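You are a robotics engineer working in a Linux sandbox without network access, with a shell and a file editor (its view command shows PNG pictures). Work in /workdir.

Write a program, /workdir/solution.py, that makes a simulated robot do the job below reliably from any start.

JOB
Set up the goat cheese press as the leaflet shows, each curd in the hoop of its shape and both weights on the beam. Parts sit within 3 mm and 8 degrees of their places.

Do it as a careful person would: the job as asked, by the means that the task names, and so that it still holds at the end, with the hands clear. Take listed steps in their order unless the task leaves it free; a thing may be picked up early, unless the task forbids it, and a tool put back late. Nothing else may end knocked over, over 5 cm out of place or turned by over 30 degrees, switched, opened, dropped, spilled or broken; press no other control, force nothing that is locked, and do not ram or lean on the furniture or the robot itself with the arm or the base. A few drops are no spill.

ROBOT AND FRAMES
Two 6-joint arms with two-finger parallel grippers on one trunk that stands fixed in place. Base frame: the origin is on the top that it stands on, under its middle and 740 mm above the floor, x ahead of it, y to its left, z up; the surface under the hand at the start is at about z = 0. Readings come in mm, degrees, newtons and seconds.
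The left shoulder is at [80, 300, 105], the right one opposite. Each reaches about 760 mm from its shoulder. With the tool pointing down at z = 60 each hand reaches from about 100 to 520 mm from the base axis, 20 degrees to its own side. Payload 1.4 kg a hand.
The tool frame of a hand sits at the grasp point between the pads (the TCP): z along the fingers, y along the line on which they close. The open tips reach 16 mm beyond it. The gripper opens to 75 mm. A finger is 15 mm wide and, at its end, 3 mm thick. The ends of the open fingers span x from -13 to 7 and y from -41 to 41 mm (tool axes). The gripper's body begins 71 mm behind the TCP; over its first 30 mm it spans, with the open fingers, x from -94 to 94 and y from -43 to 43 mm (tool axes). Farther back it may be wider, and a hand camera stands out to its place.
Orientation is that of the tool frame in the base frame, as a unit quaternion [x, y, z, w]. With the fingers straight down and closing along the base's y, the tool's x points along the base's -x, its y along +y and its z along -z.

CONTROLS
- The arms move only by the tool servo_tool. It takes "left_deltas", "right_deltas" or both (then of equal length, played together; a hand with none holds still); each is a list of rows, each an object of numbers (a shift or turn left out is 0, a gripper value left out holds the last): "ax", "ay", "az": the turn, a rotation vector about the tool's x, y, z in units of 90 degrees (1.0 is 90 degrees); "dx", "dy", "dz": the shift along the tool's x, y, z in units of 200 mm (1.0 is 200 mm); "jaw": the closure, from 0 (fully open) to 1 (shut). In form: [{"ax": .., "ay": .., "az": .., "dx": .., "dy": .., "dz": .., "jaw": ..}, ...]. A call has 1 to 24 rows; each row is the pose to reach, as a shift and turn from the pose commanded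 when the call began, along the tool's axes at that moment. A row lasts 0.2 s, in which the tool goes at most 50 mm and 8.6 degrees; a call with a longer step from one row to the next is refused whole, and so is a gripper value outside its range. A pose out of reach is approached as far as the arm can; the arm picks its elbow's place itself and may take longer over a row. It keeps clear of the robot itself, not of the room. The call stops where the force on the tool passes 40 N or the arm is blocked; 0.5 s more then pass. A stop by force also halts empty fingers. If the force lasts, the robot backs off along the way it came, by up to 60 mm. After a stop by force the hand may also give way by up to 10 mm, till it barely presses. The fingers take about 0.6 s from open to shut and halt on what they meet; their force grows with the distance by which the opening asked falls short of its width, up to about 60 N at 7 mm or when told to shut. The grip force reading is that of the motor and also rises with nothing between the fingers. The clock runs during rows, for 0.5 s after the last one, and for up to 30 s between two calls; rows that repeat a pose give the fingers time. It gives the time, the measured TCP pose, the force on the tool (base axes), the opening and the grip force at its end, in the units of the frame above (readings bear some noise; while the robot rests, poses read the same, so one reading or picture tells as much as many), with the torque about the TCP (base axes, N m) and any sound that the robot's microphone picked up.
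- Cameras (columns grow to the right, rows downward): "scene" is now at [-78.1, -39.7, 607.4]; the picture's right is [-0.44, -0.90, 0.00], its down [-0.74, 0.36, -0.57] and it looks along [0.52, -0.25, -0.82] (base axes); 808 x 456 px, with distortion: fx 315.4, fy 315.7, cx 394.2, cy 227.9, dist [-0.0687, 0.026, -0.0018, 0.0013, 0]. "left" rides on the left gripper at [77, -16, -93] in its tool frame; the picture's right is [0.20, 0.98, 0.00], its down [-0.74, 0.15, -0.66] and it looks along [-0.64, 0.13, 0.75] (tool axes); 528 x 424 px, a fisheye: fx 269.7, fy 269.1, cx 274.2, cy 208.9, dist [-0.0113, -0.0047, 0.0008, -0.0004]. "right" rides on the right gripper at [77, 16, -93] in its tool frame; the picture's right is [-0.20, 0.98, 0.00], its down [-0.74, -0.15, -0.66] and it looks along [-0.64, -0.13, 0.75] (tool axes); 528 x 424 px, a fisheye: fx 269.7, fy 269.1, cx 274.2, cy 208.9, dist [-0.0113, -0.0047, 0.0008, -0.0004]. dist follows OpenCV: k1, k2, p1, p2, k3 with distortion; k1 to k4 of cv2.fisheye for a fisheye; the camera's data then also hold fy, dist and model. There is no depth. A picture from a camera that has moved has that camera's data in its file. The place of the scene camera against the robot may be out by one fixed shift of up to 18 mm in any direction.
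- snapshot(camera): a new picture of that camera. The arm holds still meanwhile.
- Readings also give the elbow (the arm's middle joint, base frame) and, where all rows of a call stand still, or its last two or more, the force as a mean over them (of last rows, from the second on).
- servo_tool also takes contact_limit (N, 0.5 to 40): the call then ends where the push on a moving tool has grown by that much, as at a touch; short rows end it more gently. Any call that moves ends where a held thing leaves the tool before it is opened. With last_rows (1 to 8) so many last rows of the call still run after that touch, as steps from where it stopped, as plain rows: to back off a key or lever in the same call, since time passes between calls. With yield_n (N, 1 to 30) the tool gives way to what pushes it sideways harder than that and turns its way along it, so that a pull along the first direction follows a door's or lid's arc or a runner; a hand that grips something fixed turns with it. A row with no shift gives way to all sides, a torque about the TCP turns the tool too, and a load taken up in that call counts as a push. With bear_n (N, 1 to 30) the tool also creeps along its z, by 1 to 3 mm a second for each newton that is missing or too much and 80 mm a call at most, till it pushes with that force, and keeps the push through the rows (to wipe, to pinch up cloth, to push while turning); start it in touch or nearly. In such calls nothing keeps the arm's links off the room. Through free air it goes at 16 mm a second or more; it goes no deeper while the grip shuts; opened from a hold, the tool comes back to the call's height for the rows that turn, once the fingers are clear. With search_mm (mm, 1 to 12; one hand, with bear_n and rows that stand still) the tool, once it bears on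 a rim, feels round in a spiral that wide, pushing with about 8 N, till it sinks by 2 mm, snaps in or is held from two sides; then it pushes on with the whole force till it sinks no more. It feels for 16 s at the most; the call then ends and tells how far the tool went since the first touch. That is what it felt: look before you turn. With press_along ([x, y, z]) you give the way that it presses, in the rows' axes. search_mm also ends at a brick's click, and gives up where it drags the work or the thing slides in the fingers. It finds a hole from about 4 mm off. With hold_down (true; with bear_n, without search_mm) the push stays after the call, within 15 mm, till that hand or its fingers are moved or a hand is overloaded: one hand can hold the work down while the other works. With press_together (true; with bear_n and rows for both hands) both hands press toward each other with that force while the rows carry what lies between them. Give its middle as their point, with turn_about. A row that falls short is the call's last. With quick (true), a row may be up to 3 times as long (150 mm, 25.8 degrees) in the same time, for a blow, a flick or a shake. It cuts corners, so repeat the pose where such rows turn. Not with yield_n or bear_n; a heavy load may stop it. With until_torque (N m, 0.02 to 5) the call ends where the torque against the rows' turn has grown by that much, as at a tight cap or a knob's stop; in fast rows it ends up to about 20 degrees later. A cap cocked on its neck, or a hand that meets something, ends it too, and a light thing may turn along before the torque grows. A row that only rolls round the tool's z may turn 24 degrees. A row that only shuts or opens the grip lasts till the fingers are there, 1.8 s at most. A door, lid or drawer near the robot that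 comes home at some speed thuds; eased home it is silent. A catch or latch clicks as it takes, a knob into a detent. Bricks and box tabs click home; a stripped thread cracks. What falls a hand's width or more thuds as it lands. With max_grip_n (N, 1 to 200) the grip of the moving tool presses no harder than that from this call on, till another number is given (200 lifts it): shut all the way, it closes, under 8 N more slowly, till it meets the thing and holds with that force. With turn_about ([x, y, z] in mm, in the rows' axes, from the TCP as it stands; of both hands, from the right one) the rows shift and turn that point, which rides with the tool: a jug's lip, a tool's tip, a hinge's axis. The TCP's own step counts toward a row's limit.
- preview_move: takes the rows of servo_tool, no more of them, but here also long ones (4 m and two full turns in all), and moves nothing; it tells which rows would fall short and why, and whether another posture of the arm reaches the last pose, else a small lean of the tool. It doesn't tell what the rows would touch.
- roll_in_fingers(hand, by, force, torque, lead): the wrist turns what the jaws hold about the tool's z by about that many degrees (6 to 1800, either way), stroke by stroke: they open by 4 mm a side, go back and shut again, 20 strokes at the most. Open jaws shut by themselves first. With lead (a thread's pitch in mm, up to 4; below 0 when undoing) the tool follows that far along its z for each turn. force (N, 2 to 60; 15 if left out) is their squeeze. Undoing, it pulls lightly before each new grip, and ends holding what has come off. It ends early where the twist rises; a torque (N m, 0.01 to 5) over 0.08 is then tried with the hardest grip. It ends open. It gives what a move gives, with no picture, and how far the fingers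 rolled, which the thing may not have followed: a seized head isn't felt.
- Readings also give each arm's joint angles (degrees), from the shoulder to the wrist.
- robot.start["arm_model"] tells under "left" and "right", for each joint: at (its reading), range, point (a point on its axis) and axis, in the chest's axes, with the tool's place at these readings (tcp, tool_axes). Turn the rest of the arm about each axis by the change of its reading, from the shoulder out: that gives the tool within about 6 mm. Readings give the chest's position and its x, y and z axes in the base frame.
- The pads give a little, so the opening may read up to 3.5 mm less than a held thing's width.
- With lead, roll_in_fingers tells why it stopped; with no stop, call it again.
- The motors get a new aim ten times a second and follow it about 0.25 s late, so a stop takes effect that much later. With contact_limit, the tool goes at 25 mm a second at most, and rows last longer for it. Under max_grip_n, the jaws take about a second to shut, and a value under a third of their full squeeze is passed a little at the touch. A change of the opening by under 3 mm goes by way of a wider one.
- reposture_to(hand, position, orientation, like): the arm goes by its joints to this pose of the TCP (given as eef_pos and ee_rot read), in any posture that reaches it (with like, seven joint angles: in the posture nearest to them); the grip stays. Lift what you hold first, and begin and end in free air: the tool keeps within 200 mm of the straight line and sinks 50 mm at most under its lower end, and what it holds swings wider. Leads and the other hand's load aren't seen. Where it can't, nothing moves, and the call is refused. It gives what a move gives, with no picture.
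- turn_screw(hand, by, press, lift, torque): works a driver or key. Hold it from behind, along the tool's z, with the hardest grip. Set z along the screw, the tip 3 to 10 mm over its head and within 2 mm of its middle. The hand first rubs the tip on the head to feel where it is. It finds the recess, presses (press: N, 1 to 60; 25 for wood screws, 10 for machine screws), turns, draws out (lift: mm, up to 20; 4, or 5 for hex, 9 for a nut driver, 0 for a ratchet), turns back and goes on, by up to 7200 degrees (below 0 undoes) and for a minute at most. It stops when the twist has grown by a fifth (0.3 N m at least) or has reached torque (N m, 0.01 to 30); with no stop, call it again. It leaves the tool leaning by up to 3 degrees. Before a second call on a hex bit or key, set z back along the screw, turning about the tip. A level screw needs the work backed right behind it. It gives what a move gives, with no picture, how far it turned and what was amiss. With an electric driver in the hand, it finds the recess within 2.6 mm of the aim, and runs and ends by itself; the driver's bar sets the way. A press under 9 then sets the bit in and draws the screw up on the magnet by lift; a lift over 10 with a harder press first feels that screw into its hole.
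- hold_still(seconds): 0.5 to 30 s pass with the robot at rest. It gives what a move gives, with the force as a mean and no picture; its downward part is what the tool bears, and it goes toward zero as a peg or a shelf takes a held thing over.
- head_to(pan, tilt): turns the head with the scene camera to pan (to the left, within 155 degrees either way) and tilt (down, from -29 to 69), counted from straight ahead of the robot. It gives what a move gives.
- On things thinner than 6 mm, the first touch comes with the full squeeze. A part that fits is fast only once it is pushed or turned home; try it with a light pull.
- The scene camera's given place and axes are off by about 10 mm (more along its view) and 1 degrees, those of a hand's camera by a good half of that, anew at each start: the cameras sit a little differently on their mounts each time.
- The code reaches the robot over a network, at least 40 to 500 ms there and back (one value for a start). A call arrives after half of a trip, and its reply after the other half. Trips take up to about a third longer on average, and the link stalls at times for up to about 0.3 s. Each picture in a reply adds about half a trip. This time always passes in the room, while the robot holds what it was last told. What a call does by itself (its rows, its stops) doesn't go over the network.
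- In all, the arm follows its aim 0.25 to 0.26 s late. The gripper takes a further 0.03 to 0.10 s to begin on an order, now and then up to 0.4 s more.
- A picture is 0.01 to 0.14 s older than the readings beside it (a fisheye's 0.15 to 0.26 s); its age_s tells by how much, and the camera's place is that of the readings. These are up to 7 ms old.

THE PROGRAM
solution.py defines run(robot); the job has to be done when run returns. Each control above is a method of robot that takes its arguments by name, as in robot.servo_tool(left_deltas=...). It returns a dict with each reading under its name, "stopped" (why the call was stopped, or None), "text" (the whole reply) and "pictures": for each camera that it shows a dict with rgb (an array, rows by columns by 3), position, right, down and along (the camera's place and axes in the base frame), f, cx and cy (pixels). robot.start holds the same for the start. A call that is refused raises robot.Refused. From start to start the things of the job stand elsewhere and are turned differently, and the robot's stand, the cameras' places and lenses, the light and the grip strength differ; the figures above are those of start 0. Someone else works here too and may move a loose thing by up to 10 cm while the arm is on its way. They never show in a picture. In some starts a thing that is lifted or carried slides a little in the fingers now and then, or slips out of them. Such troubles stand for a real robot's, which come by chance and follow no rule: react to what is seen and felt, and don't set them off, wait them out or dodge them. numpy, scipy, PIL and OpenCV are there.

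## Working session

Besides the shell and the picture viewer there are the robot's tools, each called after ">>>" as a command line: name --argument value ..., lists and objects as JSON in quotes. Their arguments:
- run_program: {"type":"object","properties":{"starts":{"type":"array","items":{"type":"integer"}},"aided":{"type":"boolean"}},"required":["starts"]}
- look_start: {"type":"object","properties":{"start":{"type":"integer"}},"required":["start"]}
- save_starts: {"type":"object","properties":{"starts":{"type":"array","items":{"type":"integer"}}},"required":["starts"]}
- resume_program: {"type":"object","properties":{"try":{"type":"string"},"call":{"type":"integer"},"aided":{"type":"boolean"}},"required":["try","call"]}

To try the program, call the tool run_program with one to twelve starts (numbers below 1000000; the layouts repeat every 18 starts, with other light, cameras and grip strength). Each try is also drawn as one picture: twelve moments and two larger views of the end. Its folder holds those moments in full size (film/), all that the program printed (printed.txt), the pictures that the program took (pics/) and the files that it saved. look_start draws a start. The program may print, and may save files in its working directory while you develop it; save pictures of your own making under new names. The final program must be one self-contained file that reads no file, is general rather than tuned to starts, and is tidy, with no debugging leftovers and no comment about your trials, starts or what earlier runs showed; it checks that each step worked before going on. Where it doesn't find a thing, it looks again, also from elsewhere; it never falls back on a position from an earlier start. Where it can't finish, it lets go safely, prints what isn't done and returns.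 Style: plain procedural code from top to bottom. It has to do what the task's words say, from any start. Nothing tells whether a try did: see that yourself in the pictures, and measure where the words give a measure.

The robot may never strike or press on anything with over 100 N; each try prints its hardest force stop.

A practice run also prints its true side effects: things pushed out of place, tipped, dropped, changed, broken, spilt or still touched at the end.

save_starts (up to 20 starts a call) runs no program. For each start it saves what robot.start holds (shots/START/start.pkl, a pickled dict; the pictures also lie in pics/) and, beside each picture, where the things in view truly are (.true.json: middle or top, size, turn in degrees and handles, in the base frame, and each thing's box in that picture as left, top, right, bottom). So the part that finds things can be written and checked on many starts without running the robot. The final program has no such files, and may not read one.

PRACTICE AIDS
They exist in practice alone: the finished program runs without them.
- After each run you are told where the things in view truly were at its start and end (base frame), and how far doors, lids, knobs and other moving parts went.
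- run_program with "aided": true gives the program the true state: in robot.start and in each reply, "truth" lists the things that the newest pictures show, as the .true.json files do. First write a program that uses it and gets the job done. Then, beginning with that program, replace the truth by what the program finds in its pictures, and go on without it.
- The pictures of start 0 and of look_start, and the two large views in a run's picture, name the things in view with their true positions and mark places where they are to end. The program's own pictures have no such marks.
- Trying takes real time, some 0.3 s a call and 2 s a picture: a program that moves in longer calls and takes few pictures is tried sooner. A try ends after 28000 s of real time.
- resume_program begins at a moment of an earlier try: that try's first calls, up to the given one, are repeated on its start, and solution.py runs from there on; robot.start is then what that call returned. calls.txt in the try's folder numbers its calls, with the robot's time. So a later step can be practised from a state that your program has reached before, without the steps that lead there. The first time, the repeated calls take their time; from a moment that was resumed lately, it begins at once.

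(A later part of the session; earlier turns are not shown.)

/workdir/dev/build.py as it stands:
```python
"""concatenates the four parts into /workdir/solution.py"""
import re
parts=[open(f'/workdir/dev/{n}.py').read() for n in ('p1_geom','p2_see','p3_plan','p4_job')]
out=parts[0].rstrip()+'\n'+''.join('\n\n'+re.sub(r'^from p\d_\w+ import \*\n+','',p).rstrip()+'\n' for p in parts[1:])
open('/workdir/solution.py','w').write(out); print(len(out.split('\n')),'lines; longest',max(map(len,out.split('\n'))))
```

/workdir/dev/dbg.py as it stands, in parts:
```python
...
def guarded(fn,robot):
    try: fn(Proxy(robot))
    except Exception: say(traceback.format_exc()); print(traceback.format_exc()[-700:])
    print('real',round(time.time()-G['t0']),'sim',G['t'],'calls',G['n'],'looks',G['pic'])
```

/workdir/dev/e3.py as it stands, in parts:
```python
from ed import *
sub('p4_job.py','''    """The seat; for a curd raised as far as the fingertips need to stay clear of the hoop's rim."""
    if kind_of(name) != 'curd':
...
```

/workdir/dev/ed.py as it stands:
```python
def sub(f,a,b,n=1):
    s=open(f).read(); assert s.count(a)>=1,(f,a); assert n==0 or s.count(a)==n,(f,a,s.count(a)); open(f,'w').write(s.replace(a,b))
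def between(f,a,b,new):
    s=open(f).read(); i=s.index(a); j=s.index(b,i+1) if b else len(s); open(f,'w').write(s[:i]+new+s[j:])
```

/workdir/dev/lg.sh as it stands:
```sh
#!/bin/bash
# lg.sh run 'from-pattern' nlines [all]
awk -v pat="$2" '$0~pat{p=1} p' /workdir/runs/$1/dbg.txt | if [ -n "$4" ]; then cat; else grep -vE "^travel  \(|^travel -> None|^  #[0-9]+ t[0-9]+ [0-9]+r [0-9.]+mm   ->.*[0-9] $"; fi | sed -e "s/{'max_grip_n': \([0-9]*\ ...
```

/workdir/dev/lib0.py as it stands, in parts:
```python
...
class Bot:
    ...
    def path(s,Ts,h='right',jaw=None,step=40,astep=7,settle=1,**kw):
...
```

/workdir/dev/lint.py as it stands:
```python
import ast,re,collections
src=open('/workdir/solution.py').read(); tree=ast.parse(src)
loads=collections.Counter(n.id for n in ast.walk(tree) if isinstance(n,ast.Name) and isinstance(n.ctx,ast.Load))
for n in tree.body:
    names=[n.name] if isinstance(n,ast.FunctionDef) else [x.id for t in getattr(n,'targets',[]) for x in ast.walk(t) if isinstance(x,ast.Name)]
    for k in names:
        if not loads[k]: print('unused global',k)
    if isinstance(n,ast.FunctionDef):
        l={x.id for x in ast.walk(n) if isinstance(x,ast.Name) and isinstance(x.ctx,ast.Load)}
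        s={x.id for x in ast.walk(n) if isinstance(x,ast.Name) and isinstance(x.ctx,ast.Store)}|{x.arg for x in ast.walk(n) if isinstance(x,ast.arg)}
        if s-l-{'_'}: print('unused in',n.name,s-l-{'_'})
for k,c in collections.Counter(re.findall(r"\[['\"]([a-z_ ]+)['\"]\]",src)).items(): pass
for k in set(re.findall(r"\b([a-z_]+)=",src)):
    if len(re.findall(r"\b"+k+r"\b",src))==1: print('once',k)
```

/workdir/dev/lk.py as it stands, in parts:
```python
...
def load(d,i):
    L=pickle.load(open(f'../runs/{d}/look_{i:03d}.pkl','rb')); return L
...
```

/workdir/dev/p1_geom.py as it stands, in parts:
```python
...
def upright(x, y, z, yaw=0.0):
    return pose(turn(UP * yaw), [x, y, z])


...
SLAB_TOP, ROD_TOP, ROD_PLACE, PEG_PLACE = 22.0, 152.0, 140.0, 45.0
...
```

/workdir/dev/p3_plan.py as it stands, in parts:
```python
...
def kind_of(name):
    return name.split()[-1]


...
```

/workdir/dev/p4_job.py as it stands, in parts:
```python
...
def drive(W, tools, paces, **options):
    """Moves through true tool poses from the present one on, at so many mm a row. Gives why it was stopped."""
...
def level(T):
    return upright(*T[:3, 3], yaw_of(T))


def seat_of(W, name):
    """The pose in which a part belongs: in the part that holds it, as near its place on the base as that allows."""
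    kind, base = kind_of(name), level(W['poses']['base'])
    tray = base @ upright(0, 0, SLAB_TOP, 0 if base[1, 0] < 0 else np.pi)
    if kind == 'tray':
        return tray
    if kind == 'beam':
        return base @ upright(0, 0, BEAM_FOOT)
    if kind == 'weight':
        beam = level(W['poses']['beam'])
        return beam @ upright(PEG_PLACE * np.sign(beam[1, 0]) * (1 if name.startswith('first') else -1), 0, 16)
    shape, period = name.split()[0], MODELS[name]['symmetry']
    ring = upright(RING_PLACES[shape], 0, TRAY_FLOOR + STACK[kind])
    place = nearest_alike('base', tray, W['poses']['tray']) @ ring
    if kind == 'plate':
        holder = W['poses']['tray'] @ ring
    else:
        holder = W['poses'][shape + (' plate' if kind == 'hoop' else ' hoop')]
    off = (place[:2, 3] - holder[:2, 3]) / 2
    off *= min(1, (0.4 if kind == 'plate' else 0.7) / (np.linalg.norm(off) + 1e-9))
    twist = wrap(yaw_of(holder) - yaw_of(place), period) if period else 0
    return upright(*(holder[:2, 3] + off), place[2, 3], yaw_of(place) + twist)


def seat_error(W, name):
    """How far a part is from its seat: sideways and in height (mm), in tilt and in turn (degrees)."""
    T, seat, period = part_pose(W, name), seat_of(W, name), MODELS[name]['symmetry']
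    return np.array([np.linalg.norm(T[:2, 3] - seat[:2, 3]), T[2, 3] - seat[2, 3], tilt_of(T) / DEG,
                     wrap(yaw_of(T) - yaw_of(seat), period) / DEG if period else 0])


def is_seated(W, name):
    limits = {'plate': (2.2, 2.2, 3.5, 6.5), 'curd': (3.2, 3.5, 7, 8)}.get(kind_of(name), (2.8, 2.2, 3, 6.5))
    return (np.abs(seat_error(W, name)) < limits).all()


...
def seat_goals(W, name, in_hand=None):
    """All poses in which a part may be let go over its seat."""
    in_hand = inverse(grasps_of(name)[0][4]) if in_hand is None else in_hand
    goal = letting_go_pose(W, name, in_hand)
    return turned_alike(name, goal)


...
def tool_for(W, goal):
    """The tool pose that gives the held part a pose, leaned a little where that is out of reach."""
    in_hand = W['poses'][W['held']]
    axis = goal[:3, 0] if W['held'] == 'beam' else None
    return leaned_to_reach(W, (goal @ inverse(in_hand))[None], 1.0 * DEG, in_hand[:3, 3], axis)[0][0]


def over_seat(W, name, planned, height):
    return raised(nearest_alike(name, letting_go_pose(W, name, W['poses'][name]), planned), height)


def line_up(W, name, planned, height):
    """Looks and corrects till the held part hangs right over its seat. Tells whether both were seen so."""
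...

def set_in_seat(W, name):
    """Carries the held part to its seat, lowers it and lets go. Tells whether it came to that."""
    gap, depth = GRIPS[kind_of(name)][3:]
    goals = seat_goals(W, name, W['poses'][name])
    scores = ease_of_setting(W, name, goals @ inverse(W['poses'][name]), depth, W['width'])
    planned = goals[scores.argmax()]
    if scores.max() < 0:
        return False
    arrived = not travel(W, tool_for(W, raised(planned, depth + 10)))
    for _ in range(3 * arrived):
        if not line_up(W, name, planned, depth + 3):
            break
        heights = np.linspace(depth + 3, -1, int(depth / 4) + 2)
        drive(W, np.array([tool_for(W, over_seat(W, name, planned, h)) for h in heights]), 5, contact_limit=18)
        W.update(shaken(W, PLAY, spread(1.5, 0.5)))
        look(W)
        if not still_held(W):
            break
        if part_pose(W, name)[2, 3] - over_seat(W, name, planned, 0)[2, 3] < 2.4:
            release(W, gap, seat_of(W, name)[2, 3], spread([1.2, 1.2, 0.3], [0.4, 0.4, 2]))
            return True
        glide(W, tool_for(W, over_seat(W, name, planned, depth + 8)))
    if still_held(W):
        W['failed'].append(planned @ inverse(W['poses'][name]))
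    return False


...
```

```bash
cd /workdir/dev; python3 - <<'EOF'
s=open('meas19.py').read()
i=s.index('D={'); j=s.index("N='tray")
D='''D={76:"280 -291 -84;281 -290 -83;272 -212;272 -213;271 -213;281 -290 -84;281 -291 96;280 -291 -83;290 -367 -173;290 -367 7;290 -367 -173;279 -292 -83;284 -335;274 -248",
77:"235 -276 -77;235 -277 -77;217 -200;218 -201;218 -201;235 -277 -77;234 -276 103;235 -277 -77;253 -353 -77;254 -353 103;254 -353 -168;235 -275 -77;244 -319;224 -230",
78:"266 -283 -86;266 -283 -86;261 -206;261 -206;262 -206;266 -285 93;266 -285 -87;266 -286 -87;272 -361 -176;272 -361 3;273 -360 -177;267 -284 94;270 -328;265 -240",
79:"279 -285 -101;279 -285 -100;293 -209;293 -209;292 -209;279 -286 79;279 -286 -101;278 -285 -102;265 -362 170;265 -362 -10;266 -363 170;280 -286 79;272 -329;288 -240",
80:"269 -282 -100;268 -283 -100;282 -206;282 -206;282 -206;268 -284 -100;269 -284 -100;269 -283 -100;256 -359 80;256 -359 -10;257 -359 -100;269 -282 81;263 -326;276 -238",
81:"301 -296 -92;302 -296 -92;303 -218;304 -218;304 -218;301 -298 88;301 -298 -92;302 -297 -92;299 -374 178;299 -374 -2;300 -374 -92;302 -295 -92;301 -341;302 -250",
82:"255 -268 -92;254 -269 -91;256 -191;256 -191;256 -191;254 -271 89;254 -270 -90;253 -270 -90;252 -347 -91;252 -346 -2;252 -346 177;256 -268 88;254 -313;258 -223",
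83:"282 -281 -94;283 -282 -94;288 -204;288 -204;288 -204;282 -283 86;281 -282 -93;280 -282 -93;276 -360 176;276 -360 -4;276 -360 -94;283 -282 86;279 -327;285 -237",
84:"259 -285 -94;259 -286 -94;264 -208;264 -208;264 -208;258 -286 -94;258 -286 -94;258 -286 -94;254 -363 176;254 -363 -4;254 -363 177;259 -284 86;257 -329;261 -239",
85:"275 -288 -83;274 -288 -83;266 -210;265 -210;266 -210;274 -288 -84;275 -288 96;275 -288 -84;284 -365 -173;283 -365 6;284 -365 -174;276 -288 -83;281 -332;270 -243",
86:"289 -292 -88;290 -292 -88;286 -214;286 -215;286 -215;289 -293 -89;289 -293 -90;289 -294 -90;293 -369 -178;293 -370 91;293 -370 -89;290 -292 -88;292 -337;288 -248",
87:"271 -282 -76;271 -282 -76;252 -206;251 -206;252 -206;271 -283 104;270 -283 104;270 -283 -75;290 -357 -166;290 -357 13;290 -357 -167;272 -282 -76;284 -326;261 -239"}
'''
open('meas20.py','w').write(s[:i]+D+s[j:])
EOF
python3 meas20.py; cat show.py | head -20; ls ../runs/020_start85/film
```

```text
76 worst sp 2.4 [-1.4  2. ] turn 1.0
77 worst w2 2.3 [-2.3 -0.4] turn 1.0
78 worst w2 2.9 [2. 2.] turn 1.0
79 worst sf 2.4 [1.  2.1] turn 1.0
80 worst w1 1.8 [-0.6  1.7] turn 1.0
81 worst sf 1.7 [-0.   1.7] turn 0.0
82 worst op 2.2 [ 2.  -0.9] turn 2.0
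83 worst of 1.9 [ 0.1 -1.9] turn 1.0
84 worst w2 1.6 [-1.  -1.2] turn 1.0
85 worst sh 1.6 [-0.6 -1.4] turn 1.0
86 worst sp 1.6 [-0.9  1.3] turn 2.0
87 worst w1 2.1 [0.8 2. ] turn 1.0
{'tray': (0.3, 0.1), 'rp': (0.2, -0.2), 'rh': (0.5, -0.3), 'rf': (0.5, -0.2), 'op': (0.3, -0.2), 'oh': (0.1, -0.3), 'of': (0.1, -0.5), 'sp': (0.1, 0.5), 'sh': (0.1, 0.5), 'sf': (0.1, 0.9), 'beam': (0.1, 0.6), 'w1': (-0.2, 0.8), 'w2': (0.1, 0.1)}
import pickle,cv2,numpy as np,sys
def bright(im,g=0.7):
    im=im/np.percentile(im,99.7); return (np.clip(im,0,1)**g*255).astype('uint8')
def sheet(ims,n,out,s=1):
    ims=[cv2.resize(i,None,fx=s,fy=s,interpolation=cv2.INTER_CUBIC) for i in ims]
    h=max(i.shape[0] for i in ims); w=max(i.shape[1] for i in ims)
    ims=[cv2.copyMakeBorder(i,0,h-i.shape[0],0,w-i.shape[1],0) for i in ims]
    while len(ims)%n: ims.append(ims[0]*0)
    cv2.imwrite('/workdir/v/'+out+'.png',np.vstack([np.hstack(ims[i:i+n]) for i in range(0,len(ims),n)])[...,::-1])
00_0s.png
01_36s.png
02_87s.png
03_113s.png
04_151s.png
05_210s.png
06_266s.png
07_383s.png
08_475s.png
09_590s.png
10_821s.png
11_895s.png
```

View /workdir/runs/020_start85/film.png

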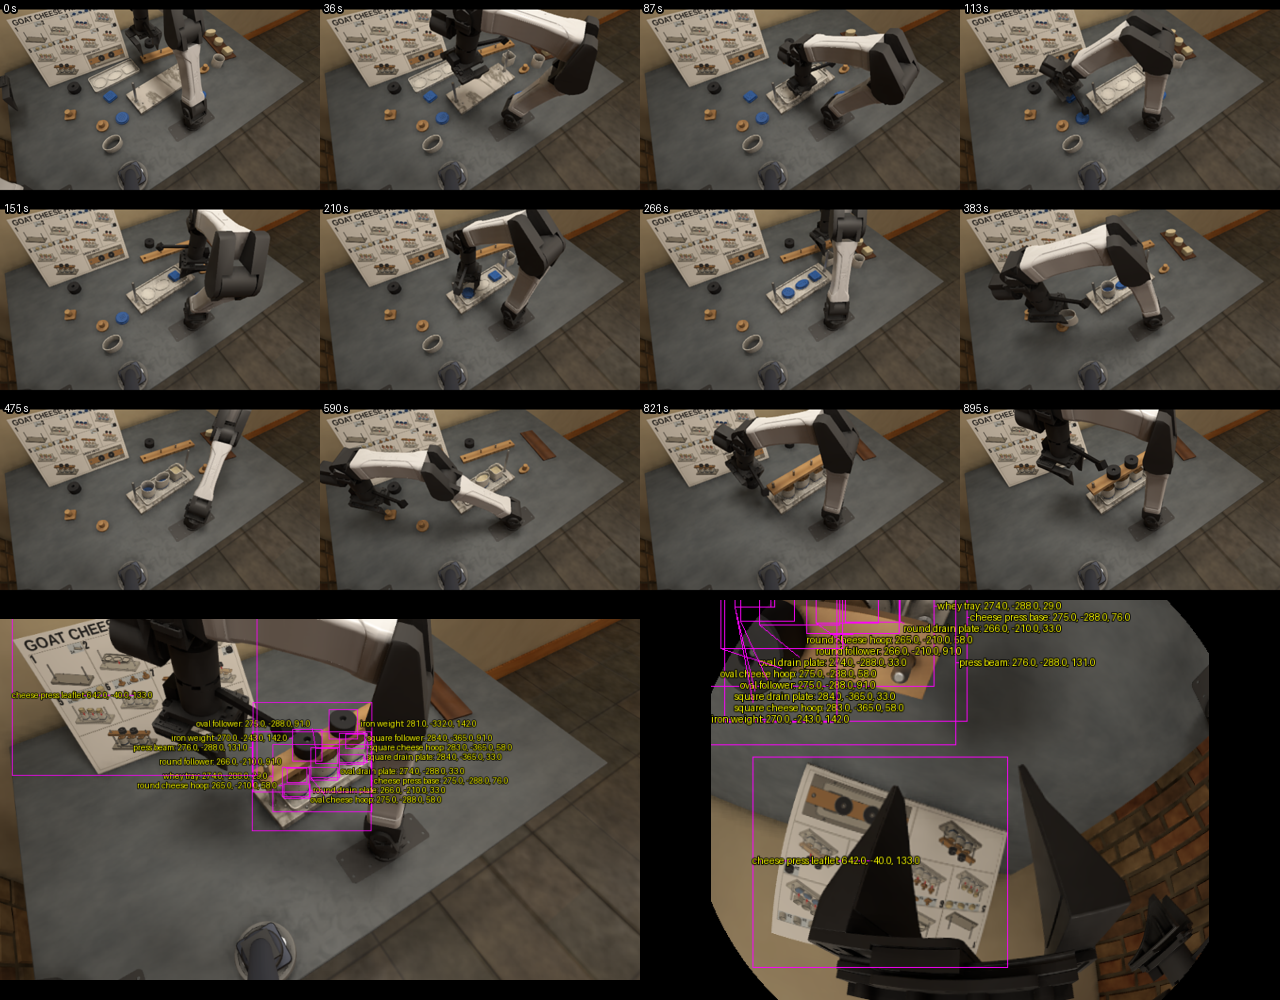

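```bash
cd /workdir/dev; cp p?_*.py ../old3/; cat > e4.py <<'EOF'
from ed import *
sub('p4_job.py','''        beam = level(W['poses']['beam'])
        return beam @ upright(PEG_PLACE * np.sign(beam[1, 0]) * (1 if name.startswith('first') else -1), 0, 16)
''','''        along = PEG_PLACE * (1 if name.startswith('first') else -1)
        peg, place = (T @ upright(along * np.sign(T[1, 0]), 0, 16) for T in (level(W['poses']['beam']), base))
        return upright(*(peg[:2, 3] + np.clip((place - peg)[:2, 3] / 2, -0.5, 0.5)), peg[2, 3])
''')
sub('p4_job.py','''def set_in_seat(W, name):
    """Carries the held part to its seat, lowers it and lets go. Tells whether it came to that."""
''','''def let_down(W, name, planned, top, bottom):
    """Lowers the held part between two heights over its seat. Gives why it was stopped, if it was."""
    heights = np.linspace(top, bottom, int((top - bottom) / 4) + 1)
    return drive(W, np.array([tool_for(W, over_seat(W, name, planned, h)) for h in heights]), 5, contact_limit=18)


def set_in_seat(W, name):
    """Carries the held part to its seat, lowers it and lets go. Tells whether it came to that.

    A peg leaves its weight much play, so that is lined up once more just over the beam."""
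''')
sub('p4_job.py','''        heights = np.linspace(depth + 3, -1, int(depth / 4) + 2)
        drive(W, np.array([tool_for(W, over_seat(W, name, planned, h)) for h in heights]), 5, contact_limit=18)
''','''        if kind_of(name) != 'weight':
            let_down(W, name, planned, depth + 3, -1)
        elif not let_down(W, name, planned, depth + 3, 4):
            line_up(W, name, planned, 4)
            let_down(W, name, planned, 4, -1)
''')
EOF
python3 e4.py; python3 build.py; python3 lint.py | grep -v once; cat > t_lg.py <<'EOF'
from t_plan import *
import p4_job as J
for r in ('018_start62','018_start54','018_start53'):
    L=pickle.load(open(sorted(glob.glob(f'../runs/{r}/look_*.pkl'))[-1],'rb')); W=L['post']
    for n in ('first weight','second weight'): print(r,J.seat_of(W,n)[:3,3].round(1),W['poses'][n][:3,3].round(1),J.seat_error(W,n).round(1),J.seat_goals(W,n).shape)
EOF
OMP_NUM_THREADS=1 python3 t_lg.py; ./lg.sh 018_start62 'set_in_seat second' 30 all
```

```text
1848 lines; longest 120
unused global run
018_start62 [ 274.6 -237.8  127. ] [ 274.2 -237.9  127.2] [0.4 0.2 0.4 0. ] (24, 4, 4)
018_start62 [ 260.1 -326.6  127. ] [ 261.4 -327.5  126.9] [ 1.6 -0.   0.1  0. ] (24, 4, 4)
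018_start54 [ 261.3 -233.2  126.8] [ 261.5 -233.6  126.9] [0.5 0.2 0.3 0. ] (24, 4, 4)
018_start54 [ 231.3 -318.1  126.8] [ 231.9 -319.3  126.7] [ 1.3 -0.1  0.   0. ] (24, 4, 4)
018_start53 [ 273.3 -248.2  127.1] [ 273.6 -247.5  127.1] [0.7 0.  0.2 0. ] (24, 4, 4)
018_start53 [ 288.5 -336.9  127.1] [ 288.3 -337.5  127. ] [ 0.6 -0.1  0.   0. ] (24, 4, 4)
set_in_seat second weight (call 480, real 1680s)
travel  (call 480, real 1680s)
  #481 t861 17r 167.3mm   -> [476.3 -100.7 70.1] F [3.1 0.8 -5.8] op 54.7 53.1 
  #482 t865 16r 175.8mm   -> [396.4 -234.7 152.6] F [3.0 1.2 -2.7] op 54.7 52.6 
  #483 t869 16r 171.4mm   -> [257.6 -325.3 173.7] F [1.0 0.7 -1.0] op 54.7 53.5 
travel -> None
line_up second weight (call 483, real 1715s)
 L132 bea85/6 sh!67/0 boa98/3 oh!56/1 fw92/5 rh69/0 bas89/1 sw85/0 tra71/9 sf84/0 rf84/1 of!63/1   tool [255.0 -325.0 172.3]
    sw vs seat [-0.5 1.6 21.5] [1.4 0.0] inhand [9.5 0.1 22.4] [-0.0 0.1 -0.0] | truth z [147.0, 180.0] tilt 2 err [1.8 0.4 0.9 -0.7]
  #485 t871 2r 5.5mm   -> [255.2 -324.7 177.4] F [-0.9 -0.6 -6.1] op 54.7 53.2 
  #486 t872 2r 4.2mm   -> [257.2 -326.5 178.8] F [-1.0 -0.1 -6.6] op 54.7 52.7 
  #487 t873 2r 1.7mm   -> [259.2 -326.3 179.4] F [1.4 -0.7 -3.3] op 54.7 53.3 
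 L133 bea94/1 boa100/2 fw91/2 sh71/1 oh!58/2 sw88/0 bas88/1 rh70/0 sf86/0 tra79/1 rf90/1 of77/1   tool [256.2 -326.5 177.9]
    sw vs seat [0.8 -0.7 27.1] [0.3 0.0] inhand [9.5 0.0 22.4] [0.0 0.1 -0.0] | truth z [153.0, 185.0] tilt 1 err [1.0 0.6 0.6 -0.7]
  #489 t875 2r 1.0mm   -> [258.9 -325.9 179.9] F [0.5 -0.9 -3.3] op 54.7 53.1 
  #490 t876 2r 0.6mm   -> [258.9 -326.1 178.9] F [-0.3 -0.4 -5.2] op 54.7 53.2 
  #491 t877 2r 0.3mm   -> [259.3 -326.6 179.2] F [-0.4 1.6 -6.7] op 54.7 52.9 
  #492 t878 2r 0.3mm   -> [259.3 -326.5 179.5] F [-0.7 1.0 -6.2] op 54.7 52.9 
 L134 bea94/3 boa100/1 fw92/2 sh69/1 oh!56/2 sw88/0 bas89/1 rh69/0 tra73/0 sf89/1 rf83/0 of76/0 lea94/0   tool [256.3 -325.9 178.1]
    sw vs seat [0.8 0.1 27.2] [0.1 0.0] inhand [9.5 0.0 22.4] [0.0 0.1 -0.0] | truth z [153.0, 185.0] tilt 1 err [1.0 0.3 0.7 -0.7]
line_up -> True
  #494 t881 7r 28.3mm  cl -> [260.2 -327.0 152.7] F [-0.2 0.4 -2.3] op 54.7 52.8 
 L135 bea94/1 sh!66/0 oh!62/4 fw95/6 rh74/1 bas89/1 boa100/1 sw83/0 tra!60/2 sf84/1 of76/2 rf89/1   tool [256.9 -326.6 151.5]
    sw vs seat [1.5 -0.6 0.7] [0.3 0.0] inhand [9.5 0.0 22.3] [0.0 0.1 -0.0] | truth z [126.0, 158.0] tilt 1 err [0.6 0.6 1.2 -0.7]
  #496 t883 2r 0.0mm 0.168 g200 -> [266.0 -327.7 155.6] F [-1.0 0.3 -1.2] op 62.5 0.1 
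set_in_seat -> True
  #497 t885 6r 52.1mm   -> [237.6 -323.2 197.7] F [0.4 0.1 -0.5] op 62.5 0.1 
inspect second weight (call 497, real 1753s)
travel  (call 497, real 1753s)
  #498 t887 8r 35.8mm   -> [264.5 -326.6 221.2] F [-1.2 0.1 -2.4] op 62.5 0.0 
```

```bash
cd /workdir/dev; cat > e5.py <<'EOF'
from ed import *
sub('p4_job.py','''    limits = {'plate': (2.2, 2.2, 3.5, 6.5), 'curd': (3.2, 3.5, 7, 8)}.get(kind_of(name), (2.8, 2.2, 3, 6.5))
    return (np.abs(seat_error(W, name)) < limits).all()''','''    limits = {'plate': (2.2, 2.2, 3.5, 6.5), 'curd': (3.2, 3.5, 7, 8), 'weight': (2.2, 2.2, 3, 6.5)}
    return (np.abs(seat_error(W, name)) < limits.get(kind_of(name), (2.8, 2.2, 3, 6.5))).all()''')
EOF
python3 e5.py; python3 build.py; cp ../solution.py ../old3/solution_021.py
cat > stub_redo.py <<'EOF'
import os; os.environ['OMP_NUM_THREADS']='1'; os.environ['OPENBLAS_NUM_THREADS']='1'
import sys; sys.path.insert(0,'/workdir/dev')
import dbg
J=dbg.J
def run(robot):
    # practises taking a seated part out and setting it again: one part's first seating is declared bad
    dbg.G['cheat']=False
    parts=['first weight','second weight','beam','oval follower','first weight','oval hoop','round plate','second weight','square follower','tray','square hoop','oval plate']
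    s=os.getcwd().rsplit('start',1)[-1]
    part=parts[int(s)%12 if s.isdigit() else int(abs(robot.start['right_eef_pos'][0])*10+abs(robot.start['right_elbow'][2])*10)%12]
    print('redo',part); n=[0]; seated,setting=J.is_seated,J.set_in_seat
    def s2(W,name):
        out=setting(W,name); n[0]+=(name==part and out); return out
    J.set_in_seat=s2; J.is_seated=lambda W,name: seated(W,name) and not (name==part and n[0]==1)
    dbg.guarded(J.run,robot)
EOF
cp stub_redo.py ../solution.py
```

```text
1848 lines; longest 120
```

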